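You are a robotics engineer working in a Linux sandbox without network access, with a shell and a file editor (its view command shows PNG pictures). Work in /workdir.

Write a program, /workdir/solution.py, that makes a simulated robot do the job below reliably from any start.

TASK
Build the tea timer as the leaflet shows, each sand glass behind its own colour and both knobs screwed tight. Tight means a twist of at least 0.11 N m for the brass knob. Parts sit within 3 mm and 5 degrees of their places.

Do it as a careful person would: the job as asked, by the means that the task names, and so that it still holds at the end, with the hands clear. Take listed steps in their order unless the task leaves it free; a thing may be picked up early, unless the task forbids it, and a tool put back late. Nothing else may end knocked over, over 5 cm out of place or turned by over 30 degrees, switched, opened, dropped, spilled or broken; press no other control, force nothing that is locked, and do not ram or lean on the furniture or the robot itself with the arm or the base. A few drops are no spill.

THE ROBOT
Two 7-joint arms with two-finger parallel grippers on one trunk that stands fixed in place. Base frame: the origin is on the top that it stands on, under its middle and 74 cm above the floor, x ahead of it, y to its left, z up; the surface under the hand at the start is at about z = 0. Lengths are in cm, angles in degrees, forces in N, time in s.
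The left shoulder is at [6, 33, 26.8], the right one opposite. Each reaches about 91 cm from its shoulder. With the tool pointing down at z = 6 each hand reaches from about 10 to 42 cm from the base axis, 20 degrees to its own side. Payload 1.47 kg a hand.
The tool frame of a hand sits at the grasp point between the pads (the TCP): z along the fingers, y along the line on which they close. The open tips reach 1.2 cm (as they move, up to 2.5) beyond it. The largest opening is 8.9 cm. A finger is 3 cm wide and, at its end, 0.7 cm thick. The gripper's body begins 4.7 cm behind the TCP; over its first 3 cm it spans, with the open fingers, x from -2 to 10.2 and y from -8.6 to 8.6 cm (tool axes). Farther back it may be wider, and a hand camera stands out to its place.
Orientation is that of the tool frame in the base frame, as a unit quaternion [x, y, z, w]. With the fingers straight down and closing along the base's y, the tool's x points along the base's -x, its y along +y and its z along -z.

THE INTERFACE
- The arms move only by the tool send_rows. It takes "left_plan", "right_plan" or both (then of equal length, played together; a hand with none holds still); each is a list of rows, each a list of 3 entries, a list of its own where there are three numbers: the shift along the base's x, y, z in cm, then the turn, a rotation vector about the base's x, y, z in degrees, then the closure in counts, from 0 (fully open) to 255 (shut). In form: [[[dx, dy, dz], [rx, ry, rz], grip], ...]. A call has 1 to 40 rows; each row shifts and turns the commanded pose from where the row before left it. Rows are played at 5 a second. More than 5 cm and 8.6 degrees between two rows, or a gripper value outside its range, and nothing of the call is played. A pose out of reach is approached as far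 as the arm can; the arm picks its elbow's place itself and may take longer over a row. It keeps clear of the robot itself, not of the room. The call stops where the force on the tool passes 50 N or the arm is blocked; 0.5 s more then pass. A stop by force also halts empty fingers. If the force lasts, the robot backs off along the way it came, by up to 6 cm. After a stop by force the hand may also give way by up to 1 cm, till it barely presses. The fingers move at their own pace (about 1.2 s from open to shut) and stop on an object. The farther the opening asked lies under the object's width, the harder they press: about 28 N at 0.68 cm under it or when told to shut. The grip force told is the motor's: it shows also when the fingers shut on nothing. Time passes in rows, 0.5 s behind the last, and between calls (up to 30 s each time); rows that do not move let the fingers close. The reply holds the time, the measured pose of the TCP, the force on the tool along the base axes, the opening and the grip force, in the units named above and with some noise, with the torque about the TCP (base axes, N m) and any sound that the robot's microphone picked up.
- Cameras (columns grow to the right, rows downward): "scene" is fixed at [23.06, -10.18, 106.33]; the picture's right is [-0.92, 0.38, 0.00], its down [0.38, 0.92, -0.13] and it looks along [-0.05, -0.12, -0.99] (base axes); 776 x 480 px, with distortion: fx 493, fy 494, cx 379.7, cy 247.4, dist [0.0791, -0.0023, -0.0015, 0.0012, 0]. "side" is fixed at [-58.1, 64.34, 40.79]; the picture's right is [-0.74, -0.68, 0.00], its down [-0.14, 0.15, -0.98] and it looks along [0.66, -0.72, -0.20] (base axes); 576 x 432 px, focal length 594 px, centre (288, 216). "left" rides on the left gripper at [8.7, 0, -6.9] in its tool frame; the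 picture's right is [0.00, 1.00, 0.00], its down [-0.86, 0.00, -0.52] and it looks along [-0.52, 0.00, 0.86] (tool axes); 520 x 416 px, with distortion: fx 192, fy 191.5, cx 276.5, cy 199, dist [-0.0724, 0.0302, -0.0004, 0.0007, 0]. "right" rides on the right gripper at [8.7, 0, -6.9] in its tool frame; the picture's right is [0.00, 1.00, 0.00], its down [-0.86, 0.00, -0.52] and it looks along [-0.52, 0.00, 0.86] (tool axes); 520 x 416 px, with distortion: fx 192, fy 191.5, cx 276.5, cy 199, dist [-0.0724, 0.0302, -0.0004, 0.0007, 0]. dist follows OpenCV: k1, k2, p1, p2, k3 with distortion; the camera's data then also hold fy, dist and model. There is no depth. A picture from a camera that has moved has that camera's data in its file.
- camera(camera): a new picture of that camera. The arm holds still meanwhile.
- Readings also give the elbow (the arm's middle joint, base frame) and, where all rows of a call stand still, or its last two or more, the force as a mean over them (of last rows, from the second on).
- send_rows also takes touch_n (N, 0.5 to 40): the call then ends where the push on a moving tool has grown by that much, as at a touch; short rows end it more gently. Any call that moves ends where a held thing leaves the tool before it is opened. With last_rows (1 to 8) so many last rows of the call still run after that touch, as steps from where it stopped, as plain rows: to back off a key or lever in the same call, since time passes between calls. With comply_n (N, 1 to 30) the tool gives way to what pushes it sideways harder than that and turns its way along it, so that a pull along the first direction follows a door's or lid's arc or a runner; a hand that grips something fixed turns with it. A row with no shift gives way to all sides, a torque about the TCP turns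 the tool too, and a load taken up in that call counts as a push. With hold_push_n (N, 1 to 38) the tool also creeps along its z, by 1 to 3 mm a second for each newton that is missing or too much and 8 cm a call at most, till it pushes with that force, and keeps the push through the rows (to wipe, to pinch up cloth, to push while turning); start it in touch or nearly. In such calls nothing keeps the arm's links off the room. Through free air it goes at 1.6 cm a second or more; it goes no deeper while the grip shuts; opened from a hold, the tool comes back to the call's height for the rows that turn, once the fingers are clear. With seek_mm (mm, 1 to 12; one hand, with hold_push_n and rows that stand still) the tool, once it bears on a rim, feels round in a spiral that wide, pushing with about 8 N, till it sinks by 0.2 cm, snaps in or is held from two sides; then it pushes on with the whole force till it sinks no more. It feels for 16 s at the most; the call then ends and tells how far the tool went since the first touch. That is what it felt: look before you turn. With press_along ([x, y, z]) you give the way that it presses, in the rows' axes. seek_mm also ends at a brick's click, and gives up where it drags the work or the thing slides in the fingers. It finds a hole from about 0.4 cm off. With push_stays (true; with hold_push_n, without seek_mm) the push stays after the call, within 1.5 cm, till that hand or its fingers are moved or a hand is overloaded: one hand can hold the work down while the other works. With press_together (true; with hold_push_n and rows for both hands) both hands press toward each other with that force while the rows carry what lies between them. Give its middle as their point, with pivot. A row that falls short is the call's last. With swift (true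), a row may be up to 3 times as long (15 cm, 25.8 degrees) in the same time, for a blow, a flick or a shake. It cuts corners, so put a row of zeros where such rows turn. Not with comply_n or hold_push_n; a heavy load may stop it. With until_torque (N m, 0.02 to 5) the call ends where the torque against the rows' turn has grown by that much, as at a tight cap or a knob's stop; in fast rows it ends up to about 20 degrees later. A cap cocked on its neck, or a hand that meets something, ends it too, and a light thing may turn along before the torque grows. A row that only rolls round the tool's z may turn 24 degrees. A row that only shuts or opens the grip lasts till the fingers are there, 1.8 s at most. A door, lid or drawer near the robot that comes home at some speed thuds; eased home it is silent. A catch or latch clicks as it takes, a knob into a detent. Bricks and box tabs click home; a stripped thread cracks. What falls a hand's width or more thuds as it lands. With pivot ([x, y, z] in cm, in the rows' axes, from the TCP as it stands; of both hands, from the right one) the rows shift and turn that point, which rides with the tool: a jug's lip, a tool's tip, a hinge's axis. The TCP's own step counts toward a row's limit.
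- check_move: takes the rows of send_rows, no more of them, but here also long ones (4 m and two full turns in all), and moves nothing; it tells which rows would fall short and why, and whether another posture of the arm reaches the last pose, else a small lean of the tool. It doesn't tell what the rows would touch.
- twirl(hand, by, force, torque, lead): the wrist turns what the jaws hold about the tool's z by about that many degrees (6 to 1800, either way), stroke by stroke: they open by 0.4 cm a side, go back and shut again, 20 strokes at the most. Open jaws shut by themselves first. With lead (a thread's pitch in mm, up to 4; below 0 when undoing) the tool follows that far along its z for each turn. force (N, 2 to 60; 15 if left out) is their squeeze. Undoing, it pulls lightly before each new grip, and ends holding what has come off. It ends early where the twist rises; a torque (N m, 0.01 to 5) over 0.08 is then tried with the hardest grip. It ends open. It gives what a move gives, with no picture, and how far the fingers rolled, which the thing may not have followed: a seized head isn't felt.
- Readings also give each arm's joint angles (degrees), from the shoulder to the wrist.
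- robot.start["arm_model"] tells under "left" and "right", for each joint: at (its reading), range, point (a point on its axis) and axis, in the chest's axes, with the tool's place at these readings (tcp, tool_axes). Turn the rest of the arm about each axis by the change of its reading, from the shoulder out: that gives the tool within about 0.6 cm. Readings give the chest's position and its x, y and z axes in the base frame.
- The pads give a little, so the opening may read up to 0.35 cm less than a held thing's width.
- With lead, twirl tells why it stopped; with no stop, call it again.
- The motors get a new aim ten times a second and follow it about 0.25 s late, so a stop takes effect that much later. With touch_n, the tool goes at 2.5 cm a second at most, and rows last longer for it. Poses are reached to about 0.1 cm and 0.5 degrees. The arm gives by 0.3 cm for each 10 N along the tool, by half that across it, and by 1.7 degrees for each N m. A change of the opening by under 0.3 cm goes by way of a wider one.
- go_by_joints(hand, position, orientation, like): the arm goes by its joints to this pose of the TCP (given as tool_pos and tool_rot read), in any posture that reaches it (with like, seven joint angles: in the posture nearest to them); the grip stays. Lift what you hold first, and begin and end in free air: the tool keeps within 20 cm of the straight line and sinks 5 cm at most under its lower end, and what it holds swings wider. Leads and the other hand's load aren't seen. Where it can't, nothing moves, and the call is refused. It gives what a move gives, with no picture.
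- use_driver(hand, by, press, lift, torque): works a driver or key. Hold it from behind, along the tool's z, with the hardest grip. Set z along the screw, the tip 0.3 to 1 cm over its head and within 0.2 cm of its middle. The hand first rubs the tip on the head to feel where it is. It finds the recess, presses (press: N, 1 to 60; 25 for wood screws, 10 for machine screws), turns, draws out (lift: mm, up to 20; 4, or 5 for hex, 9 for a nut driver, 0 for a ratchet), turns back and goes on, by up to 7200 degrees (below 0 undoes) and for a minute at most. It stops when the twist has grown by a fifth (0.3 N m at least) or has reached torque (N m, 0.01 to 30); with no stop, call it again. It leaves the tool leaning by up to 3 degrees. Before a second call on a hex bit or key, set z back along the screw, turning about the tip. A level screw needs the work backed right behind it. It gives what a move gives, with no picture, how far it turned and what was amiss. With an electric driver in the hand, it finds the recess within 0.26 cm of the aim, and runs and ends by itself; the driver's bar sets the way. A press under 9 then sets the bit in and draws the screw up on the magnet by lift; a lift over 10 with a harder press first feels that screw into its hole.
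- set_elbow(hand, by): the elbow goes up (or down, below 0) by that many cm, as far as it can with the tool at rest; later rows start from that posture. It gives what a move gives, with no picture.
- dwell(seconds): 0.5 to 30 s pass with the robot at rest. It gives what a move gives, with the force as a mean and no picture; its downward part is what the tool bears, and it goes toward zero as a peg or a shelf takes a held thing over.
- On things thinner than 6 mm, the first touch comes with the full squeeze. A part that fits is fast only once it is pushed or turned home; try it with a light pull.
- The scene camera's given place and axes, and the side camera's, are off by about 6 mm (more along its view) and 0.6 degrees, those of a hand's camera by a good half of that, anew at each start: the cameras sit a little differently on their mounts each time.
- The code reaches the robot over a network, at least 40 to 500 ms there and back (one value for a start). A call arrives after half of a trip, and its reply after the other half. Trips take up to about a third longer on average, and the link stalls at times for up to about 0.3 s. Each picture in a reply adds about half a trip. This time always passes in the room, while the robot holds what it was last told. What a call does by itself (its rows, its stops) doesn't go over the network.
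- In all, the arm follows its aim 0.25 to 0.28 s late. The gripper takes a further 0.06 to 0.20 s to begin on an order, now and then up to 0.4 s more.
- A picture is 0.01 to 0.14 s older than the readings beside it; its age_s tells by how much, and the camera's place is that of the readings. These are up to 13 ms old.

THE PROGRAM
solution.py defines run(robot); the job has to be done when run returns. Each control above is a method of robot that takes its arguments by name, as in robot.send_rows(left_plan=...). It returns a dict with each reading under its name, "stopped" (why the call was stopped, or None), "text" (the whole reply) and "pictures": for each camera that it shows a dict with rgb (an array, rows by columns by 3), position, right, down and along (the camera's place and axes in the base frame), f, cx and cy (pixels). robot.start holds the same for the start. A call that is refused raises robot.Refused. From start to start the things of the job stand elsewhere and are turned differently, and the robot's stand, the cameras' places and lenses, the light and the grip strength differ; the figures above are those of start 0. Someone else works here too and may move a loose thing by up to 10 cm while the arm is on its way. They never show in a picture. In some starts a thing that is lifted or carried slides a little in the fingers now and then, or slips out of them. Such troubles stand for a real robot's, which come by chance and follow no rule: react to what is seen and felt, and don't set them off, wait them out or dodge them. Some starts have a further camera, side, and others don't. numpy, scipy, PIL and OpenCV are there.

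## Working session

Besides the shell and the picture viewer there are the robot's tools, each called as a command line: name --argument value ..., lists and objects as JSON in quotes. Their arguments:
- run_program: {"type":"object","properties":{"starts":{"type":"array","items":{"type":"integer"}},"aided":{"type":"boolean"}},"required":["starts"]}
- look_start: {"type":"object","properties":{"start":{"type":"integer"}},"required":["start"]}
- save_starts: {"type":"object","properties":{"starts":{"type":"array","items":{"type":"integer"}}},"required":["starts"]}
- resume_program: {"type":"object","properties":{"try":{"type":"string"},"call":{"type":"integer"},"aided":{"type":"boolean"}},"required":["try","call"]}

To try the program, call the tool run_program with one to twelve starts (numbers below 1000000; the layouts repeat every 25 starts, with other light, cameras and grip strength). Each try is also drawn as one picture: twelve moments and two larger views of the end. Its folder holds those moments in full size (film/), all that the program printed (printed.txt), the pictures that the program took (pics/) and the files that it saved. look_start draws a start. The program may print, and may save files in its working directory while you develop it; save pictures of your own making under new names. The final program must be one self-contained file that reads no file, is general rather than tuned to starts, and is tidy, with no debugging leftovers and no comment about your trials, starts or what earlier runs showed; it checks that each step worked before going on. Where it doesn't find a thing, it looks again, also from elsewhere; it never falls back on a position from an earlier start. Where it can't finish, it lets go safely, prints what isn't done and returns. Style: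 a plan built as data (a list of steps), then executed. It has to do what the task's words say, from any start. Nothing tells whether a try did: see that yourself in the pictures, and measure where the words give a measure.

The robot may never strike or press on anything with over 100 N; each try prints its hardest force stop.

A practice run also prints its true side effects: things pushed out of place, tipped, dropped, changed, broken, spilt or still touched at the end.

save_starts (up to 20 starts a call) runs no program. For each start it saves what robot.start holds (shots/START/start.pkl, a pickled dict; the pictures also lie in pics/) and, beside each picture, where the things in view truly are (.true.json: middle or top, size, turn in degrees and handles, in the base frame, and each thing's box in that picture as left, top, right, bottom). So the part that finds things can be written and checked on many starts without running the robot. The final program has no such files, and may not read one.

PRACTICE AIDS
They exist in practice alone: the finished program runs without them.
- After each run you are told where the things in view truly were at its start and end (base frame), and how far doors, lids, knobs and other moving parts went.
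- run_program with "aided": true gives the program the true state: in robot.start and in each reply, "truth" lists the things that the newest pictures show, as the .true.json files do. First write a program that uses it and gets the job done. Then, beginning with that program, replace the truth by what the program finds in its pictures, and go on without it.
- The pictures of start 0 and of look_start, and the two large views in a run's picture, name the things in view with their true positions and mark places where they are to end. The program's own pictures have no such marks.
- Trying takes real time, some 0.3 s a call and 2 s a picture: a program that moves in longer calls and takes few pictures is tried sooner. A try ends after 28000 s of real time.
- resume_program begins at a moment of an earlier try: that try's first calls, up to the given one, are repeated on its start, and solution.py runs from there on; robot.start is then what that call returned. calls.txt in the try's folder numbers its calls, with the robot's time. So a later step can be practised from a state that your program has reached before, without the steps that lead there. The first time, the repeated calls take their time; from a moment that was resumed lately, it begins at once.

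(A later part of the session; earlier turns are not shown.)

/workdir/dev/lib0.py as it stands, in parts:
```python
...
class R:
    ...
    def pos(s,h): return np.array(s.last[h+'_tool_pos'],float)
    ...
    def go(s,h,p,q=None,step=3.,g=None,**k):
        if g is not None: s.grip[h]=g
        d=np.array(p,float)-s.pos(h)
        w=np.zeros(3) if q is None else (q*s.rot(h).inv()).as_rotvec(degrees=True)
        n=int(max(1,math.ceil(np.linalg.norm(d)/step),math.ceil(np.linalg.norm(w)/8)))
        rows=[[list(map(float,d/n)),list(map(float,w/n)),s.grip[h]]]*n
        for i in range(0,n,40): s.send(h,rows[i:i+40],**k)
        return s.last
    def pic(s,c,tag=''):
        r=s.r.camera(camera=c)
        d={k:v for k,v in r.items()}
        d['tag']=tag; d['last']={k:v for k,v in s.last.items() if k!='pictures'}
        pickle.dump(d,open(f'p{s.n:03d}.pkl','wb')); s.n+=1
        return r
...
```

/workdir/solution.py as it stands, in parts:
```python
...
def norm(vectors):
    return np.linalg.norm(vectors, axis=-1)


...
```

View /workdir/start0/pics/000_scene.png

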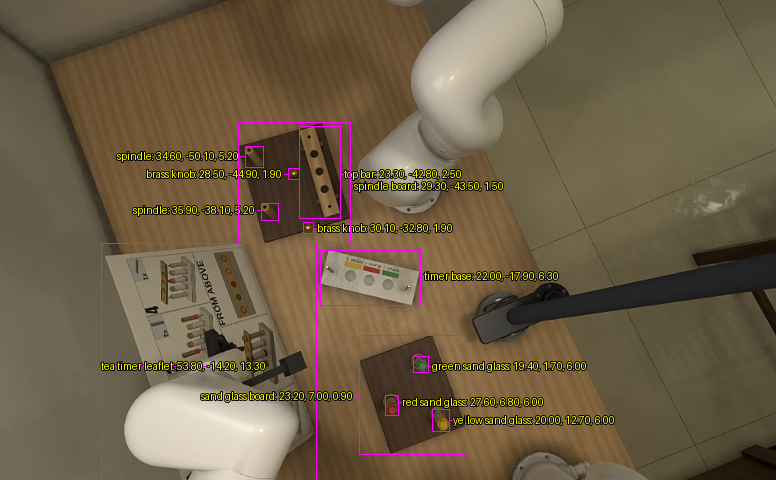

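View /workdir/start0/pics/000_side.png

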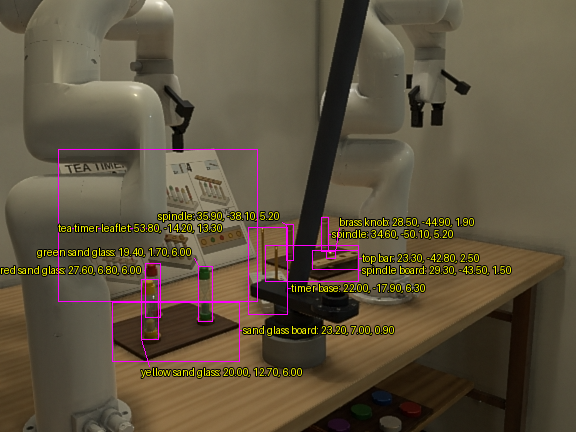

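```bash
cd /workdir && cat dev/fit0.py dev/exp4.py; ls runs/009_start10 runs/007_start20 runs/009_start10/film; ls -la runs/*.png runs/*/*.png 2>/dev/null | head
```

```text
import sys;sys.path.insert(0,'/workdir/dev')
from vis0 import *
def rect(cx,cy,hx,hy,z,step=.4,m=.2):
    P=[];N=[]
    for s in (-1,1):
        for x in np.linspace(-hx+m,hx-m,max(2,int(2*hx/step))): P.append([cx+x,cy+s*hy,z]);N.append([0,s,0])
        for y in np.linspace(-hy+m,hy-m,max(3,int(2*hy/step))): P.append([cx+s*hx,cy+y,z]);N.append([s,0,0])
    return np.array(P),np.array(N,float)
def circ(cx,cy,r,z,n=24):
    a=np.arange(n)*2*np.pi/n;N=np.c_[np.cos(a),np.sin(a),0*a];return N*r+[cx,cy,z],N
def model(g):
    z,sy,sr,py,phx,phy,sx,hx,hy=g
    L=[rect(0,0,hx,hy,z)+(0,)]+[circ(k*sx,sy,sr,z)+(1,) for k in(-1,0,1)]+[rect(k*sx,py,phx,phy,z,.3)+(2,) for k in (-1,0,1)]
    return np.vstack([l[0] for l in L]),np.vstack([l[1] for l in L]),np.concatenate([[l[2]]*len(l[0]) for l in L])
def place(P,pose,vec=False):
    Q=Rot.from_euler('z',pose[2],degrees=True).apply(P);return Q if vec else Q+[pose[0],pose[1],0]
def measure(v,g,pose,rng):
    P,N,K=model(g);P=place(P,pose);N=place(N,pose,True);T=np.cross([0,0,1],N)
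    uv=v.proj(P);t=v.proj(P+.01*T)-uv;n=np.c_[t[:,1],-t[:,0]];n/=np.linalg.norm(n,axis=1)[:,None];n*=np.sign((n*(v.proj(P+.01*N)-uv)).sum(1))[:,None]
    s=np.arange(-rng-1,rng+1.01,.25);S=v.sample(uv[:,None]+n[:,None]*s[None,:,None])
    Y=S@np.array([.3,.59,.11]);ch=np.where((K==0)[:,None],-S[...,2],np.where((K==2)[:,None],S[...,2],Y))
    G=ch[:,6:]-ch[:,:-6];ss=s[3:-3];i=np.clip(G.argmax(1),1,len(ss)-2);r=np.arange(len(i));a,b,c=G[r,i-1],G[r,i],G[r,i+1]
    d=ss[i]+.25*np.clip(.5*(a-c)/np.minimum(a-2*b+c,-1e-6),-1,1)
    ok=(b>10)&(Y.min(1)>25)&(uv[:,1]>3)&(uv[:,1]<330)&((K!=0)|(((v.p-P)*N).sum(1)<0))
    return uv+n*d[:,None],n,ok
if __name__=='__main__':
    V=[v for i,v in enumerate(load('005_start20')) if v.tag=='base' and i<36]
    x=np.r_[22.9,-13,-64.5,np.zeros(12),2,.6,1.1,-1.6,1.75,.5,4,9.8,3.6]
    E=lambda x,v:x[3:9] if v.name=='left' else x[9:15]
    for it,rng in enumerate((4,4,3,2,1.5,1.5)):
        M=[measure(v.set(E(x,v)),x[15:],x[:3],rng) for v in V];x0=x.copy()
        def res(x,per=False):
            P=place(model(x0[15:])[0],x[:3]) if it<2 else place(modelfix(x[15:]),x[:3])
            o=[((v.set(E(x,v)).proj(P)-m)*n).sum(1)[ok] for v,(m,n,ok) in zip(V,M)]
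            return o if per else np.concatenate(o+[(x-x0)*.1,[(x[15]-2)*1000]])
        def modelfix(g):
            P0=model(x0[15:])[0];return P0+sum((model(x0[15:]+1e-7*e)[0]-P0)*1e7*d for e,d in zip(np.eye(9),g-x0[15:]))
        x=least_squares(res,x,loss='cauchy',f_scale=max(.3,rng/4),max_nfev=15).x
        print(x[:3],x[3:9],x[9:15],x[15:],np.median(abs(res(x))))
    for v in V:
        m,n,ok=measure(v.set(E(x,v)),x[15:],x[:3],1.5);P=model(x[15:])[0]
        r=least_squares(lambda p:((v.proj(place(P,p)+[0,0,p[3]])-m)*n).sum(1)[ok],np.r_[x[:3],0],loss='cauchy',f_scale=.3)
        print(v.name,r.x-np.r_[x[:3],0],ok.sum(),np.median(abs(r.fun)).round(2),v.last[v.name+'_joint angles'])
np.set_printoptions(precision=2,suppress=True,linewidth=150)
def best(h,p,R,ref=0):
    Q=ik(h,np.array(p,float),R); w=np.array([0,0.5,1,0,1,0,0])
    return Q[np.argmin((((Q-ref)*w)**2).sum(1))]
def run(robot):
    r=R(robot);h='right'
    def J(h,p,yaw,pitch=0,tag=None,ref=0):
        M=down(yaw)@ry(pitch)
        if r.gj(h,p,M,best(h,p,M,ref)) and tag: r.pic(h,tag)
    def G(h,g): r.grip[h]=g; r.send(h,[[[0,0,0],[0,0,0],g]])
    def fine(p,yaw,show=False):
        for i in range(5):
            r.go(h,p,ori(yaw),step=2); e=r.pos(h)-p
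            if show: print('   err',e,(r.rot(h)*ori(yaw).inv()).as_rotvec(degrees=True))
            if np.linalg.norm(e[:2])<.025: break
    def dn(z,step=.25,f=4):
        p=r.pos(h);n=int(np.ceil((p[2]-z)/step)); r.last=robot.send_rows(right_plan=[[[0,0,(z-p[2])/n],[0,0,0],r.grip[h]]]*n,touch_n=f); print('  dn',r.pos(h),r.pos(h)-p,bool(r.last['stopped']),r.last[h+'_contact_force']); return r.pos(h)[2]
    def pick(p,yaw,tag,g=140):
        p=np.array(p); J(h,[p[0],p[1],25],yaw); G(h,g); r.go(h,p+[0,0,5]); r.pic(h,tag+'_hover'); fine(p,yaw); r.pic(h,tag+'_at'); G(h,255); r.pic(h,tag+'_shut'); r.go(h,p+[0,0,3],step=1); r.pic(h,tag+'_lift');r.go(h,[p[0],p[1],25])
    def put(s,yaw,z0,z1,tag,rel=True):
        J(h,s+[0,0,25],yaw); r.pic(h,tag+'_over')
        for k,d in enumerate([(0,0)]+[(.12*np.cos(a),.12*np.sin(a)) for a in np.arange(6)*np.pi/3]+[(.24*np.cos(a),.24*np.sin(a)) for a in np.arange(12)*np.pi/6]):
            fine(s+[d[0],d[1],z0+.4],yaw,k==0)
            if k==0: r.pic(h,tag+'_ins')
            if dn(z1-.4,.25 if z0-z1<3 else .5)<z1+.25: break
        print(tag,'tries',k); r.pic(h,tag+'_in')
        if rel: G(h,int(255-(r.last[h+'_finger_gap']+1)*28.6)); r.go(h,s+[0,0,25]); r.pic(h,tag+'_done')
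    J('left',[30,30,32],150)
    a=np.radians(-64.376);u=np.array([np.cos(a),np.sin(a),0]);v=np.array([-u[1],u[0],0]);c=np.array([22.861,-12.936,0])+.6*v
    for k,p in enumerate(([25.5,6.6],[34.6,10.1],[28.2,17.3])):
        pick(p+[10.7],150,'glass'); put(c+4*(k-1)*u,115.6-25*k+25,11.8,11.2,'glass')
    for k,p in ((-8,[37,-30.5]),(8,[37,-42.5])):
        pick(p+[9.4],90,'spindle'); put(c+k*u,115.6 if k<0 else -64.4,21.1,10.5,'spindle')
    pick([25,-36.5,4.4],90,'bar',100); put(c,115.6,14.9,12.9,'bar')
    pick([32.4,-35,3.7],90,'knob'); put(c-8*u,115.6,15.4,15.2,'knob',False)
    print(r.last['truth'])
    r.last=robot.twirl(hand=h,by=720,force=15,torque=.2,lead=.8); r.st(h,'twirl'); r.pic(h,'tw'); r.pic('side','tw')
    print([t for t in r.last['truth'] if 'knob' in t['name']])
runs/007_start20:
calls.txt
film
film.png
p000.pkl
p001.pkl
p002.pkl
p003.pkl
p004.pkl
p005.pkl
p006.pkl
p007.pkl
p008.pkl
p009.pkl
p010.pkl
p011.pkl
p012.pkl
p013.pkl
p014.pkl
p015.pkl
p016.pkl
p017.pkl
p018.pkl
p019.pkl
p020.pkl
p021.pkl
p022.pkl
p023.pkl
p024.pkl
p025.pkl
p026.pkl
p027.pkl
p028.pkl
p029.pkl
p030.pkl
p031.pkl
p032.pkl
p033.pkl
p034.pkl
p035.pkl
p036.pkl
p037.pkl
p038.pkl
p039.pkl
p040.pkl
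p041.pkl
p042.pkl
p043.pkl
p044.pkl
p045.pkl
p046.pkl
p047.pkl
p048.pkl
p049.pkl
p050.pkl
p051.pkl
p052.pkl
p053.pkl
p054.pkl
p055.pkl
p056.pkl
pics
printed.txt
solution.py

runs/009_start10:
calls.txt
film
film.png
pics
printed.txt
solution.py

runs/009_start10/film:
00_0s.png
01_11s.png
02_29s.png
03_42s.png
04_54s.png
05_71s.png
06_82s.png
07_101s.png
08_115s.png
09_130s.png
10_154s.png
11_165s.png
-rw-r--r-- 1 agent agent 1314371 Jan  1  1970 runs/003_start0/film.png
-rw-r--r-- 1 agent agent 1399664 Jan  1  1970 runs/004_start4/film.png
-rw-r--r-- 1 agent agent 1482980 Jan  1  1970 runs/005_start20/film.png
-rw-r--r-- 1 agent agent 1499113 Jan  1  1970 runs/006_start20/film.png
-rw-r--r-- 1 agent agent 1473322 Jan  1  1970 runs/007_start20/film.png
-rw-r--r-- 1 agent agent 1358695 Jan  1  1970 runs/008_start20/film.png
-rw-r--r-- 1 agent agent 1452844 Jan  1  1970 runs/009_start10/film.png
-rw-r--r-- 1 agent agent 1354452 Jan  1  1970 runs/009_start2/film.png
-rw-r--r-- 1 agent agent 1392098 Jan  1  1970 runs/009_start4/film.png
-rw-r--r-- 1 agent agent 1358636 Jan  1  1970 runs/009_start7/film.png
```

```bash
cd /workdir && tail -25 runs/007_start20/calls.txt | cut -c1-200; tail -30 runs/007_start20/printed.txt | cut -c1-400; cat runs/008_start20/printed.txt | cut -c1-300 | head -30; cat dev/exp5.py dev/kin.py
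```

```text
449 477.4 s go_by_joints
450 478.8 s send_rows
451 480.6 s send_rows
452 480.8 s camera
453 482.1 s send_rows
454 483.0 s send_rows
455 483.2 s camera
456 485.1 s send_rows
457 485.3 s camera
458 486.6 s send_rows
459 486.8 s camera
460 488.9 s send_rows
461 491.2 s go_by_joints
462 491.3 s camera
463 493.1 s send_rows
464 493.9 s send_rows
465 494.8 s send_rows
466 495.7 s send_rows
467 496.5 s send_rows
468 496.7 s camera
469 498.2 s send_rows
470 498.4 s camera
471 519.8 s twirl
472 519.9 s camera
473 520.2 s camera
  dn [ 23.47 -12.54  14.9 ] [-0.02  0.13 -0.42] True [0.1, 0.3, 0.6]
  dn [ 23.58 -12.64  14.91] [ 0.01  0.09 -0.37] True [-0.3, 0.4, 1.5]
  dn [ 23.46 -12.46  14.88] [ 0.07  0.08 -0.43] True [-0.2, -1.2, 0.3]
  dn [ 23.47 -12.52  14.88] [ 0.17  0.01 -0.39] True [0.5, -1.1, 1.6]
  dn [ 23.29 -12.61  14.87] [ 0.01  0.06 -0.36] True [0.1, 0.1, 0.8]
  dn [ 23.31 -12.79  14.88] [-0.04 -0.1  -0.36] True [1.0, -0.2, 0.1]
  dn [ 23.51 -12.71  14.85] [ 0.02  0.09 -0.48] True [-0.7, -1.0, 0.3]
  dn [ 23.66 -12.56  14.89] [ 0.03  0.03 -0.48] True [-0.1, -0.1, 0.9]
  dn [ 23.58 -12.57  14.89] [-0.01  0.09 -0.48] True [1.0, -0.4, -0.8]
  dn [ 23.58 -12.45  14.9 ] [ 0.06  0.03 -0.48] True [0.2, 0.0, 0.9]
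  dn [ 23.41 -12.31  14.9 ] [ 0.    0.13 -0.37] True [-0.2, 0.0, 0.7]
  dn [ 23.36 -12.44  14.9 ] [ 0.08  0.07 -0.34] True [0.1, -1.1, 1.1]
  dn [ 23.24 -12.59  14.87] [ 0.04 -0.03 -0.41] True [-0.1, -0.6, 0.8]
  dn [ 23.14 -12.59  14.88] [-0.04  0.07 -0.47] True [0.7, -0.3, 0.8]
  dn [ 23.27 -12.73  14.88] [-0.02  0.04 -0.39] True [-0.1, 0.9, 0.4]
  dn [ 23.33 -12.83  14.82] [ 0.03  0.   -0.52] True [0.1, 0.3, 0.8]
  dn [ 23.44 -12.87  14.03] [ 0.06  0.08 -1.21] True [0.3, -0.4, 0.9]
  dn [ 23.56 -12.89  14.38] [ 0.04  0.01 -1.  ] True [-0.3, -1.6, 0.4]
  dn [ 23.7  -12.72  14.81] [ 0.02  0.06 -0.55] True [0.3, -0.3, 1.5]
bar tries 18
   err [ 0.14 -0.04 -0.09] [ 0.04 -0.16 -0.02]
   err [-0.02  0.01  0.03] [ 0.28  0.23 -0.02]
   err [-0.02  0.02 -0.11] [ 0.04 -0.16 -0.02]
   err [-0.03 -0.01  0.11] [ 0.04 -0.16 -0.02]
   err [-0.02 -0.01  0.  ] [-0.45  0.15 -0.02]
  dn [19.97 -5.38 15.4 ] [ 0.05  0.09 -0.4 ] True [-0.2, -1.2, -0.5]
knob tries 0
[{'name': 'timer base', 'centre': [22.8, -13.2, 6.3], 'size': [19.6, 7.2, 12.6], 'yaw': -65.0, 'tilt': 0, 'foot_top_z': [0.0, 12.6]}, {'name': 'green sand glass', 'centre': [21.7, -9.3, 6.5], 'size': [2.1, 2.1, 10.2], 'yaw': 156.0, 'tilt': 0, 'foot_top_z': [1.4, 11.7]}, {'name': 'red sand glass', 'centre': [23.4, -12.9, 6.5], 'size': [2.1, 2.1, 10.2], 'yaw': 130.0, 'tilt': 0, 'foot_top_z': [1.4, 1
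twirl t 519.8 [19.93, -5.38, 15.13] q [41.2, -27.6, 21.8, 154.6, 12.9, 52.2, 17.3] F [0.0, -1.0, 0.4] M [-0.02, 0.01, 0.01] gap 0.0 19.3 ['heard: thud', 'fingers rolled: 260.0', 'strokes: 2', 'stopped: the grip shut on nothing']
[{'name': 'brass knob', 'centre': [8.1, 7.5, 1.0], 'size': [2.1, 2.1, 1.9], 'yaw': -119.0, 'tilt': 89, 'foot_top_z': [-0.3, 2.3]}, {'name': 'brass knob', 'centre': [34.4, -48.7, 1.0], 'size': [2.1, 2.1, 1.9], 'yaw': 114.0, 'tilt': 0, 'foot_top_z': [0.0, 1.9]}]
np.set_printoptions(precision=2,suppress=True,linewidth=150)
def best(h,p,R,ref=0):
    Q=ik(h,np.array(p,float),R); w=np.array([0,0.5,1,0,1,0,0])
    return Q[np.argmin((((Q-ref)*w)**2).sum(1))]
def run(robot):
    r=R(robot);h='right';log=[]
    r.gj('left',[30,30,32],down(150),best('left',[30,30,32],down(150)))
    p=np.array([30,-20,22.]);r.gj(h,p,down(90),best(h,p,down(90)));cmd=np.zeros(6)
    def S(rows,tag,**k):
        nonlocal cmd
        r.last=robot.send_rows(right_plan=[[list(map(float,d[:3])),list(map(float,d[3:])),0] for d in rows],**k);cmd=cmd+np.sum(rows,0)
        log.append((tag,cmd.copy(),np.r_[r.pos(h)-p,(r.rot(h)*ori(90).inv()).as_rotvec(degrees=True)],np.array(r.last[h+'_joint angles'])))
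    e=np.eye(6)
    S([0*e[0]]*3,'zero');S([0*e[0]]*10,'zero')
    for s in (1,-1):
        for i in range(10): S([s*.03*e[0]],'x')
    S([0*e[0]]*10,'zero')
    for s in (1,-1):
        for i in range(8): S([s*.1*e[5]],'rz')
    for s in (1,-1,1,-1): S([s*.5*e[0]]*2,'X')
    for s in (1,-1,1,-1): S([s*.5*e[1]]*2,'Y')
    for s in (1,1,-1,-1,-1,1,-1): S([s*.5*e[2]]*2,'Z')
    for s in (1,-1,-1): S([s*.1*e[2]]*10,'Zs')
    for s in (1,-1,-1): S([s*.25*e[2]]*4,'Zt',touch_n=4)
    S([0*e[0]]*10,'zero')
    pickle.dump(log,open('log.pkl','wb'))
import numpy as np
SHOULDER={'left':np.array([6,33,26.8]),'right':np.array([6,-33,26.8])}
SIGN={'left':np.array([-1,1,-1,1,-1,1,-1.]),'right':np.ones(7)}
LO=np.array([-175,-116,-175,-3,-175,-95,-175.]);HI=np.array([175,118,175,181,175,178,175.])
UPPER=np.array([5.25,0,29.3]);FORE=np.array([-7.75,0,34.25]);HANDV=np.array([-7.6,0,24.68])
def rz(a):
    a=np.radians(np.asarray(a,float));c,s=np.cos(a),np.sin(a);M=np.zeros(a.shape+(3,3))
    M[...,0,0]=c;M[...,1,1]=c;M[...,0,1]=-s;M[...,1,0]=s;M[...,2,2]=1;return M
def ry(a):
    a=np.radians(np.asarray(a,float));c,s=np.cos(a),np.sin(a);M=np.zeros(a.shape+(3,3))
    M[...,0,0]=c;M[...,2,2]=c;M[...,0,2]=s;M[...,2,0]=-s;M[...,1,1]=1;return M
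def wrap(a): return (np.asarray(a)+180)%360-180
def fk(h,q):
    q=np.asarray(q,float)*SIGN[h];F=[rz(q[...,0])]
    for i in range(1,7): F.append(F[-1]@(ry if i%2 else rz)(q[...,i]))
    E=SHOULDER[h]+F[2]@UPPER;W=E+F[3]@FORE;T=W+F[5]@HANDV
    return T,F[6]@rz(180),F,E,W
def ik(h,p,R,q7=np.arange(-174,175,3.)):
    R6=R@rz(-180-q7);W=p-R6@HANDV
    s=np.einsum('nji,nj->ni',R6,SHOULDER[h]-W);d2=(s**2).sum(1)
    l1,l2=np.linalg.norm(UPPER),np.linalg.norm(FORE)
    c=(d2-l1*l1-l2*l2)/(2*l1*l2);ok=abs(c)<1
    q4=np.degrees(np.arccos(np.clip(c,-1,1))+np.arctan2(5.25,29.3)+np.arctan2(7.75,34.25))
    s4=-(FORE+ry(-q4)@UPPER);sn=-s[:,1]/np.where(abs(s4[:,0])<1e-6,1e-6,s4[:,0]);ok&=abs(sn)<=1
    out=[]
    for flip in (0,1):
        q5=np.degrees(np.arcsin(np.clip(sn,-1,1)));q5=wrap(180-q5) if flip else q5
        q6=np.degrees(np.arctan2(s4[:,0]*np.cos(np.radians(q5)),s4[:,2])-np.arctan2(s[:,0],s[:,2]));q6=wrap(q6)
        R3=R6@ry(-q6)@rz(-q5)@ry(-q4)
        q2=np.degrees(np.arccos(np.clip(R3[:,2,2],-1,1)));q1=np.degrees(np.arctan2(R3[:,1,2],R3[:,0,2]));q3=np.degrees(np.arctan2(R3[:,2,1],-R3[:,2,0]))
        out.append(np.stack([q1,q2,q3,q4,q5,q6,q7],1)[ok]);out.append(np.stack([wrap(q1+180),-q2,wrap(q3+180),q4,q5,q6,q7],1)[ok])
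    Q=np.vstack(out)*SIGN[h]
    return Q[((Q>LO)&(Q<HI)).all(1)]
def down(yaw): return rz(yaw-180)@np.diag([-1,1,-1.])
```

View /workdir/runs/007_start20/film.png

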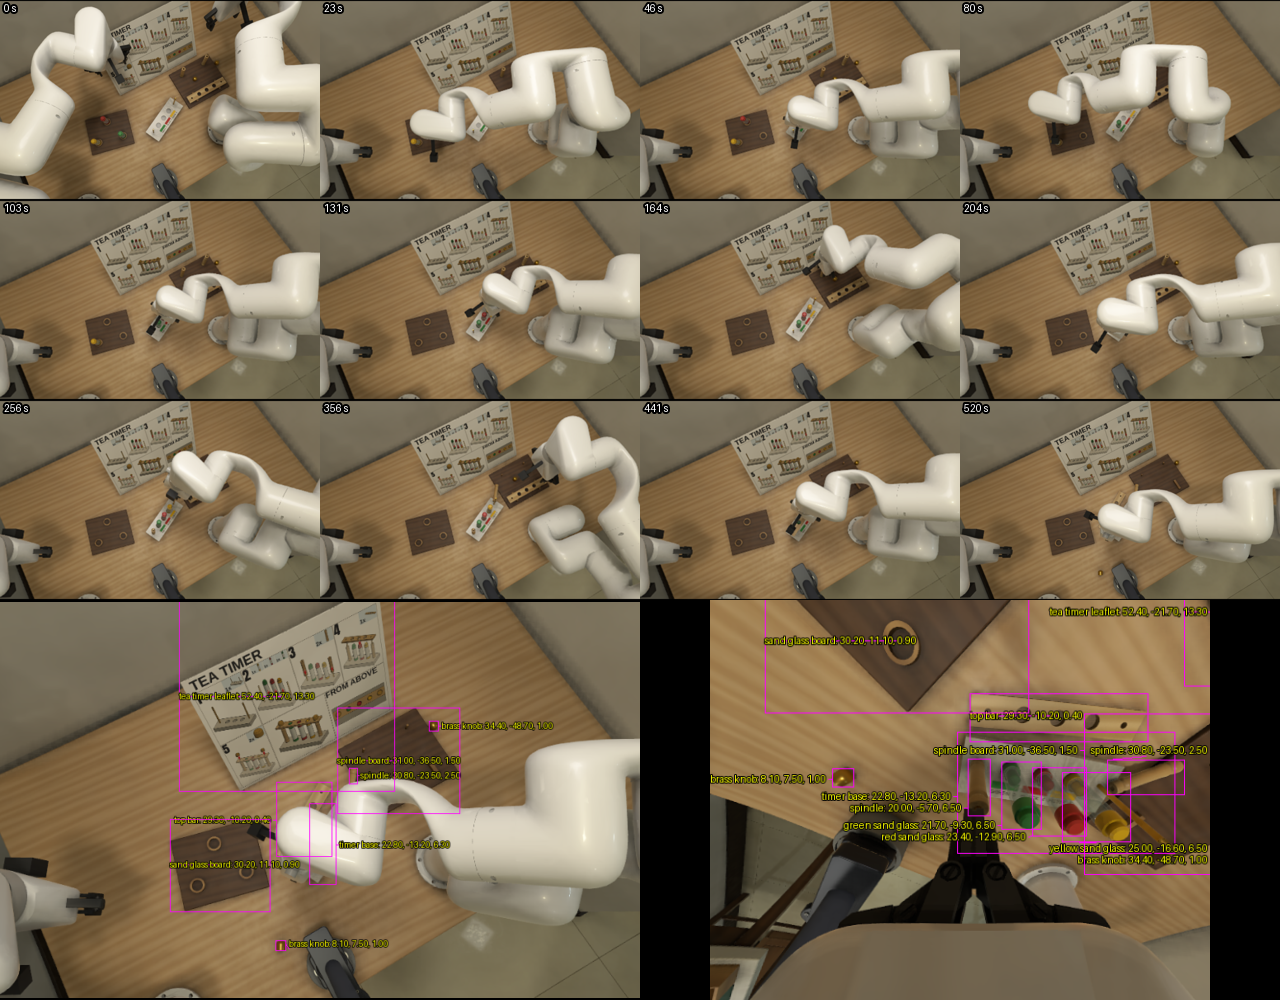

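```bash
cd /workdir && cat > dev/exp7.py <<'EOF'
np.set_printoptions(precision=2,suppress=True,linewidth=150)
def run(robot):
    r=R(robot);h='right';r.grip[h]=255
    F=open('log.txt','w')
    def T(n,near=None):
        L=[t for t in r.last['truth'] if n in t['name']]
        return min(L,key=lambda t:np.linalg.norm(np.array(t['centre'])-r.pos(h))) if L else None
    def st(tag):
        L=r.last; extra=[l for l in L['text'].split('\n') if not l.startswith(('left_','right_','time_s','chest','left joints allow','right joints allow'))]
        k=T('knob');b=T('base')
        print(tag,L['time_s'],r.pos(h),'j7',L[h+'_joint angles'][6],'F',L[h+'_contact_force'],'M',L[h+'_moment'],L[h+'_finger_gap'],k and (k['centre'],k['yaw'],k['tilt']),b and (b['centre'],b['yaw']),extra,file=F,flush=True)
    def S(rows,tag,**k):
        r.last=robot.send_rows(right_plan=[[list(map(float,d[:3])),list(map(float,d[3:])),r.grip[h]] for d in rows],**k);st(tag)
    e=np.eye(6)
    r.pic(h,'a');S([0*e[0]],'start')
    print(r.last['text'],file=F)
    rod=np.array([19.97,-5.69])
    base=rod-np.array(T('knob')['centre'][:2])+r.pos(h)[:2]
    for d in [(0,0),(.1,0),(.2,0),(-.1,0),(-.2,0),(0,.1),(0,.2),(0,-.1),(0,-.2),(0,0)]:
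        r.go(h,[*(base+d),15.9]);S([-.2*e[2]]*8,f'tap{d}',touch_n=3)
    r.pic(h,'b')
    for i in range(4): S([20*e[5]]*1,'ccw',hold_push_n=4)
    for i in range(7): S([-15*e[5]]*2,'cw',hold_push_n=4)
    S([.1*e[2]]*6,'pull',touch_n=2)
    r.pic(h,'c')
    r.last=robot.twirl(hand=h,by=720,force=15,torque=.2,lead=.8);st('twirl')
    r.last=robot.twirl(hand=h,by=720,force=15,torque=.2,lead=.8);st('twirl')
EOF
cat dev/lib0.py dev/kin.py dev/exp7.py > solution.py
```

```text
(no output)
```

resume_program --try "007_start20" --call 467 --aided true

```text
start 20: the program ran to its end; ended at 557 s after 38 calls; force stops 0; side effects: none; picture: runs/010_start20/film.png
truly, at the start (base frame, cm): timer base middle [22.9, -13.0, 6.3], turned -65.0 degrees; green sand glass middle [25.5, 6.6, 6.0], turned 166.0 degrees; red sand glass middle [34.6, 10.1, 6.0], turned 166.0 degrees; yellow sand glass middle [28.2, 17.3, 6.0], turned 166.0 degrees; top bar middle [25.0, -36.5, 2.5], turned -90.0 degrees; spindle middle [37.0, -30.5, 5.2], turned -180.0 degrees; spindle middle [37.0, -42.5, 5.2], turned -180.0 degrees; brass knob middle [32.4, -35.0, 1.9], turned 86.0 degrees; brass knob middle [34.4, -48.7, 1.0], turned 114.0 degrees; tea timer leaflet middle [52.4, -21.7, 13.3], turned -90.0 degrees; sand glass board middle [30.2, 11.1, 0.9], turned -104.0 degrees; spindle board middle [31.0, -36.5, 1.5], turned -90.0 degrees
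truly, at the end (base frame, cm): timer base middle [22.6, -12.7, 6.3], turned -65.0 degrees; green sand glass middle [32.2, -2.9, 1.1], turned -133.0 degrees; red sand glass middle [23.1, -12.5, 6.5], turned 130.0 degrees; yellow sand glass middle [24.8, -16.1, 6.5], turned 106.0 degrees; top bar middle [29.3, -10.2, 0.4], turned -59.0 degrees; spindle middle [19.8, -5.3, 6.5], turned -169.0 degrees; spindle middle [30.7, -23.6, 2.4], turned 53.0 degrees; brass knob middle [19.2, -9.2, 3.2], turned -156.0 degrees; brass knob middle [34.4, -48.7, 1.0], turned 114.0 degrees; sand glass board middle [30.2, 11.1, 0.9], turned -104.0 degrees; spindle board middle [31.0, -36.5, 1.5], turned -90.0 degrees; tea timer leaflet middle [52.4, -21.7, 13.3], turned -90.0 degrees
```

```bash
cd /workdir && cat runs/010_start20/log.txt | cut -c1-330
```

```text
start 497.6 [19.91 -5.44 15.84] j7 -51.8 F [0.6, 0.2, 0.2] M [0.0, -0.02, 0.01] 2.08 ([19.9, -5.4, 13.9], 111.0, 0) ([22.8, -13.2, 6.3], -65.0) []
time_s: 497.6
left_tool_pos: [30.0, 29.99, 32.03]
left_tool_rot: [0.26, 0.966, 0.002, 0.0]
left_contact_force: [0.1, -0.1, 0.0]
left_mean force: [0.13, -0.05, 0.13]
left_moment: [-0.01, 0.01, 0.02]
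left_finger_gap: 8.88
left_grip_force: 0.0
left_joint angles: [1.8, -47.5, 3.5, 140.0, 2.4, 87.4, 154.0]
left_elbow: [-12.21, 33.32, 50.44]
right_tool_pos: [19.91, -5.44, 15.84]
right_tool_rot: [0.533, 0.846, -0.004, 0.001]
right_contact_force: [0.6, 0.2, 0.2]
right_mean force: [0.19, 0.14, -0.35]
right_moment: [0.0, -0.02, 0.01]
right_finger_gap: 2.08
right_grip_force: 23.3
right_joint angles: [64.4, -26.6, -1.2, 154.2, -0.8, 52.7, -51.8]
right_elbow: [2.61, -40.65, 55.4]
right joints allow a turn about the tool's z of: [280.0, -170.0]
chest position: [-0.01, -0.0, 26.8]
chest axes: [[1.0, 0.0, 0.0], [0.0, 1.0, 0.0], [0.0, 0.0, 1.0]]
tap(0, 0) 500.3 [20.02 -5.74 15.09] j7 -52.1 F [0.2, -0.2, -0.2] M [0.01, -0.01, 0.0] 2.08 ([20.0, -5.7, 13.2], 110.0, 0) ([22.8, -13.2, 6.3], -65.0) ["stopped in row 6 (right hand): the force on the tool changed by as much as was asked; the commanded pose now lies on the row's line, as far along as the tool got"]
tap(0.1, 0) 502.8 [20.11 -5.66 15.42] j7 -52.2 F [-0.2, -1.1, 0.8] M [-0.01, 0.0, 0.0] 2.08 ([20.1, -5.7, 13.5], 110.0, 1) ([22.7, -13.1, 6.3], -65.0) ["stopped in row 5 (right hand): the force on the tool changed by as much as was asked; the commanded pose now lies on the row's line, as far along as the tool got"]
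tap(0.2, 0) 505.2 [20.18 -5.7  15.39] j7 -52.3 F [0.0, 0.1, 0.0] M [-0.03, -0.03, 0.03] 2.08 ([20.2, -5.7, 13.5], 110.0, 1) ([22.7, -13.1, 6.3], -65.0) ["stopped in row 4 (right hand): the force on the tool changed by as much as was asked; the commanded pose now lies on the row's line, as far along as the tool got"]
tap(-0.1, 0) 507.9 [19.85 -5.7  15.1 ] j7 -52.0 F [0.6, 1.9, -0.5] M [0.01, 0.02, 0.03] 2.08 ([19.8, -5.7, 13.2], 107.0, 0) ([22.7, -13.1, 6.3], -65.0) ["stopped in row 6 (right hand): the force on the tool changed by as much as was asked; the commanded pose now lies on the row's line, as far along as the tool got"]
tap(-0.2, 0) 510.2 [19.81 -5.67 15.48] j7 -52.1 F [-1.3, 1.4, -2.7] M [0.09, 0.03, 0.0] 2.08 ([19.8, -5.6, 13.6], 106.0, 1) ([22.6, -12.9, 6.5], -65.0) ["stopped in row 4 (right hand): the force on the tool changed by as much as was asked; the commanded pose now lies on the row's line, as far along as the tool got"]
tap(0, 0.1) 512.5 [19.95 -5.69 15.53] j7 -52.4 F [-1.4, 3.4, -3.2] M [0.1, 0.02, 0.03] 2.05 ([19.9, -5.6, 13.6], 105.0, 1) ([22.7, -12.9, 6.5], -65.0) ["stopped in row 4 (right hand): the force on the tool changed by as much as was asked; the commanded pose now lies on the row's line, as far along as the tool got"]
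tap(0, 0.2) 514.9 [20.03 -5.49 15.48] j7 -52.6 F [-0.6, 1.7, -3.7] M [0.02, 0.0, -0.01] 2.05 ([20.0, -5.4, 13.5], 104.0, 1) ([22.7, -12.7, 6.5], -65.0) ["stopped in row 4 (right hand): the force on the tool changed by as much as was asked; the commanded pose now lies on the row's line, as far along as the tool got"]
tap(0, -0.1) 517.2 [19.93 -5.86 15.39] j7 -52.7 F [0.5, -1.7, -6.3] M [-0.04, -0.03, -0.04] 2.05 ([19.9, -5.8, 13.5], 100.0, 1) ([22.7, -13.1, 6.4], -65.0) ["stopped in row 4 (right hand): the force on the tool changed by as much as was asked; the commanded pose now lies on the row's line, as far along as the tool got"]
tap(0, -0.2) 519.4 [19.98 -5.83 15.85] j7 -52.5 F [-0.3, 2.6, -3.3] M [0.05, 0.04, 0.05] 2.11 ([19.9, -5.7, 13.9], 98.0, 2) ([22.6, -12.9, 6.7], -65.0) ["stopped in row 3 (right hand): the force on the tool changed by as much as was asked; the commanded pose now lies on the row's line, as far along as the tool got"]
tap(0, 0) 521.6 [19.99 -5.71 15.67] j7 -52.6 F [-1.0, 2.3, -2.7] M [0.06, 0.02, 0.02] 2.11 ([19.9, -5.6, 13.7], 98.0, 2) ([22.6, -12.8, 6.6], -65.0) ["stopped in row 3 (right hand): the force on the tool changed by as much as was asked; the commanded pose now lies on the row's line, as far along as the tool got"]
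ccw 522.7 [20.   -5.84 15.45] j7 -70.8 F [0.4, -0.9, -0.1] M [0.04, 0.01, -0.02] 2.11 ([19.9, -5.7, 13.5], 115.0, 2) ([22.6, -12.7, 6.3], -65.0) []
ccw 523.5 [20.05 -5.83 15.45] j7 -89.6 F [1.4, 0.2, 2.8] M [0.06, -0.06, -0.02] 2.11 ([19.9, -5.8, 13.5], 136.0, 2) ([22.6, -12.7, 6.3], -65.0) []
ccw 524.5 [20.02 -5.8  15.45] j7 -107.6 F [0.2, 0.3, 3.4] M [0.01, -0.01, -0.03] 2.11 ([19.9, -5.8, 13.5], 156.0, 2) ([22.6, -12.7, 6.3], -65.0) []
ccw 525.4 [20.06 -5.81 15.47] j7 -126.1 F [0.8, 0.0, 2.8] M [0.05, -0.04, 0.01] 2.11 ([19.9, -5.8, 13.5], 176.0, 2) ([22.6, -12.7, 6.3], -65.0) []
cw 526.4 [19.99 -5.82 15.46] j7 -98.9 F [-0.2, 0.4, 4.7] M [0.02, 0.02, -0.01] 2.11 ([19.8, -5.8, 13.5], 145.0, 2) ([22.6, -12.7, 6.3], -65.0) []
cw 527.5 [19.98 -5.81 15.45] j7 -71.8 F [-1.9, 0.5, 4.9] M [0.04, 0.05, 0.01] 2.11 ([19.9, -5.7, 13.5], 116.0, 2) ([22.6, -12.7, 6.3], -65.0) []
cw 528.6 [19.97 -5.82 15.45] j7 -44.7 F [-1.9, -1.1, 5.9] M [0.01, 0.1, 0.03] 2.11 ([19.9, -5.7, 13.5], 86.0, 2) ([22.6, -12.7, 6.3], -65.0) []
cw 529.6 [19.97 -5.85 15.45] j7 -17.1 F [0.8, -0.6, 2.8] M [-0.03, -0.02, -0.01] 2.11 ([20.0, -5.7, 13.5], 55.0, 2) ([22.6, -12.7, 6.3], -65.0) []
cw 530.7 [19.95 -5.85 15.46] j7 9.8 F [-0.7, -1.1, 4.9] M [0.0, 0.07, -0.03] 2.11 ([20.0, -5.7, 13.5], 25.0, 2) ([22.6, -12.7, 6.3], -65.0) []
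cw 531.8 [19.96 -5.89 15.46] j7 37.2 F [0.3, -0.8, 3.6] M [0.02, -0.06, 0.0] 2.11 ([20.1, -5.9, 13.5], -5.0, 1) ([22.6, -12.7, 6.3], -65.0) []
cw 532.9 [19.92 -5.9  15.46] j7 64.5 F [0.4, -0.6, 2.5] M [0.03, 0.01, -0.01] 2.11 ([20.1, -5.9, 13.5], -35.0, 1) ([22.6, -12.7, 6.3], -65.0) []
pull 534.7 [19.94 -5.88 15.91] j7 64.1 F [-0.7, 0.2, -0.5] M [0.0, 0.04, 0.01] 2.11 ([20.1, -5.9, 13.9], -35.0, 1) ([22.6, -12.7, 6.3], -65.0) []
twirl 554.9 [19.96 -5.98 15.61] j7 17.7 F [0.7, 0.0, 0.0] M [-0.02, -0.04, 0.0] 0.0 ([19.2, -9.2, 3.2], -156.0, 0) ([22.6, -12.7, 6.3], -65.0) ['heard: thud', 'fingers rolled: 130.0', 'strokes: 2', 'stopped: the grip shut on nothing']
twirl 557.0 [19.96 -5.98 15.61] j7 17.7 F [-0.4, 0.1, 0.5] M [0.02, 0.0, 0.01] 0.0 ([19.2, -9.2, 3.2], -156.0, 0) ([22.6, -12.7, 6.3], -65.0) ['fingers rolled: 0.0', 'strokes: 0', 'stopped: the jaws are shut, and hold nothing']
```

```bash
cd /workdir && python - <<'EOF'
s=open('dev/exp7.py').read()
s=s.replace("[(0,0),(.1,0),(.2,0),(-.1,0),(-.2,0),(0,.1),(0,.2),(0,-.1),(0,-.2),(0,0)]","[(0,0)]")
s=s.replace("    for i in range(4): S([20*e[5]]*1,'ccw',hold_push_n=4)\n","")
s=s.replace("    print(r.last['text'],file=F)\n","")
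s=s.replace("S([.1*e[2]]*6,'pull',touch_n=2)","S([.1*e[2]]*2+[0*e[0]]*3,'pull');S([-.1*e[2]]*2+[0*e[0]]*3,'back')")
s+="""    r.last=robot.twirl(hand=h,by=1800,force=15,torque=.2,lead=.8);st('twirl')
    r.pic(h,'d')
    r.last=robot.twirl(hand=h,by=720,force=15,torque=.2,lead=.8);st('twirl')
    r.pic(h,'e')
"""
open('dev/exp7.py','w').write(s)
EOF
cat dev/lib0.py dev/kin.py dev/exp7.py > solution.py
```

```text
(no output)
```

resume_program --try "007_start20" --call 467 --aided true

```text
start 20: the program ran to its end; ended at 695 s after 21 calls; force stops 0; side effects: none; picture: runs/011_start20/film.png
truly, at the start (base frame, cm): timer base middle [22.9, -13.0, 6.3], turned -65.0 degrees; green sand glass middle [25.5, 6.6, 6.0], turned 166.0 degrees; red sand glass middle [34.6, 10.1, 6.0], turned 166.0 degrees; yellow sand glass middle [28.2, 17.3, 6.0], turned 166.0 degrees; top bar middle [25.0, -36.5, 2.5], turned -90.0 degrees; spindle middle [37.0, -30.5, 5.2], turned -180.0 degrees; spindle middle [37.0, -42.5, 5.2], turned -180.0 degrees; brass knob middle [32.4, -35.0, 1.9], turned 86.0 degrees; brass knob middle [34.4, -48.7, 1.0], turned 114.0 degrees; tea timer leaflet middle [52.4, -21.7, 13.3], turned -90.0 degrees; sand glass board middle [30.2, 11.1, 0.9], turned -104.0 degrees; spindle board middle [31.0, -36.5, 1.5], turned -90.0 degrees
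truly, at the end (base frame, cm): timer base middle [22.8, -13.1, 6.3], turned -65.0 degrees; green sand glass middle [21.6, -9.3, 6.5], turned 157.0 degrees; red sand glass middle [23.3, -12.8, 6.5], turned 130.0 degrees; yellow sand glass middle [25.0, -16.5, 6.5], turned 106.0 degrees; top bar middle [29.3, -10.2, 0.4], turned -59.0 degrees; spindle middle [19.9, -5.7, 6.5], turned -170.0 degrees; spindle middle [30.8, -23.5, 2.4], turned 51.0 degrees; brass knob middle [20.0, -5.7, 12.6], turned 111.0 degrees; brass knob middle [34.4, -48.7, 1.0], turned 114.0 degrees; sand glass board middle [30.2, 11.1, 0.9], turned -104.0 degrees; spindle board middle [31.0, -36.5, 1.5], turned -90.0 degrees; tea timer leaflet middle [52.4, -21.7, 13.3], turned -90.0 degrees
```

```bash
cd /workdir && cat runs/011_start20/log.txt | cut -c1-360
```

```text
start 497.6 [19.91 -5.44 15.84] j7 -51.8 F [0.6, 0.2, 0.2] M [0.0, -0.02, 0.01] 2.08 ([19.9, -5.4, 13.9], 111.0, 0) ([22.8, -13.2, 6.3], -65.0) []
tap(0, 0) 500.3 [20.02 -5.74 15.09] j7 -52.1 F [0.2, -0.2, -0.2] M [0.01, -0.01, 0.0] 2.08 ([20.0, -5.7, 13.2], 110.0, 0) ([22.8, -13.2, 6.3], -65.0) ["stopped in row 6 (right hand): the force on the tool changed by as much as was asked; the commanded pose now lies on the row's line, as far along as the tool got"]
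cw 501.6 [20.01 -5.74 15.07] j7 -24.6 F [1.2, -2.5, 5.1] M [-0.09, 0.06, 0.03] 2.08 ([20.0, -5.7, 13.2], 80.0, 0) ([22.8, -13.2, 6.3], -65.0) []
cw 502.6 [20.01 -5.74 15.06] j7 2.3 F [2.5, -2.9, 2.9] M [0.0, 0.04, 0.03] 2.08 ([20.0, -5.7, 13.2], 50.0, 0) ([22.8, -13.2, 6.3], -65.0) []
cw 503.7 [20.01 -5.74 15.05] j7 29.4 F [2.9, -2.9, 2.3] M [-0.04, -0.06, -0.01] 2.08 ([20.0, -5.7, 13.2], 20.0, 0) ([22.8, -13.2, 6.3], -65.0) []
cw 504.8 [20.01 -5.74 15.04] j7 56.7 F [1.9, -3.4, 5.6] M [-0.1, 0.02, 0.02] 2.08 ([20.0, -5.7, 13.2], -10.0, 0) ([22.8, -13.2, 6.3], -65.0) []
cw 505.9 [20.01 -5.73 15.02] j7 83.8 F [2.5, -2.3, 2.4] M [-0.03, -0.01, 0.01] 2.08 ([20.0, -5.7, 13.2], -40.0, 0) ([22.8, -13.2, 6.3], -65.0) []
cw 507.1 [20.01 -5.73 15.  ] j7 110.4 F [3.1, -4.1, 3.2] M [-0.07, -0.03, 0.04] 2.08 ([20.0, -5.7, 13.1], -70.0, 0) ([22.8, -13.2, 6.3], -65.0) []
cw 508.2 [20.01 -5.71 14.99] j7 137.1 F [0.2, -3.8, 5.7] M [-0.08, 0.0, 0.02] 2.08 ([20.0, -5.7, 13.1], -100.0, 0) ([22.8, -13.2, 6.3], -65.0) []
pull 509.9 [19.99 -5.73 15.  ] j7 137.1 F [2.2, -1.6, -2.4] M [-0.05, -0.11, 0.04] 2.08 ([20.0, -5.7, 13.1], -100.0, 0) ([22.8, -13.2, 6.3], -65.0) []
back 511.6 [20.01 -5.71 14.99] j7 136.9 F [-0.6, -1.7, 6.4] M [-0.04, 0.0, -0.02] 2.08 ([20.0, -5.7, 13.1], -100.0, 0) ([22.8, -13.2, 6.3], -65.0) []
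twirl 559.4 [19.95 -5.76 14.77] j7 132.5 F [0.6, 0.7, -0.5] M [0.04, -0.01, -0.02] 3.2 ([20.0, -5.7, 12.9], -104.0, 0) ([22.8, -13.1, 6.3], -65.0) ['fingers rolled: 720.0', 'strokes: 5']
twirl 608.5 [19.98 -5.74 14.61] j7 132.4 F [1.0, 0.3, 0.0] M [-0.05, 0.0, 0.02] 3.17 ([20.0, -5.7, 12.7], -112.0, 0) ([22.8, -13.1, 6.3], -65.0) ['fingers rolled: 720.0', 'strokes: 5']
twirl 652.8 [19.97 -5.73 14.36] j7 51.9 F [0.2, 1.2, 0.0] M [0.0, -0.01, 0.0] 3.11 ([20.0, -5.7, 12.6], 111.0, 0) ([22.8, -13.1, 6.3], -65.0) ['fingers rolled: 495.0', 'strokes: 5', 'stopped: the twist at the wrist rose to the torque asked for']
twirl 694.7 [19.94 -5.72 14.23] j7 64.3 F [-0.1, -0.2, 0.1] M [-0.02, 0.0, -0.02] 3.11 ([20.0, -5.7, 12.6], 111.0, 0) ([22.8, -13.1, 6.3], -65.0) ['fingers rolled: 143.0', 'strokes: 6', 'stopped: the twist at the wrist rose to the torque asked for']
```

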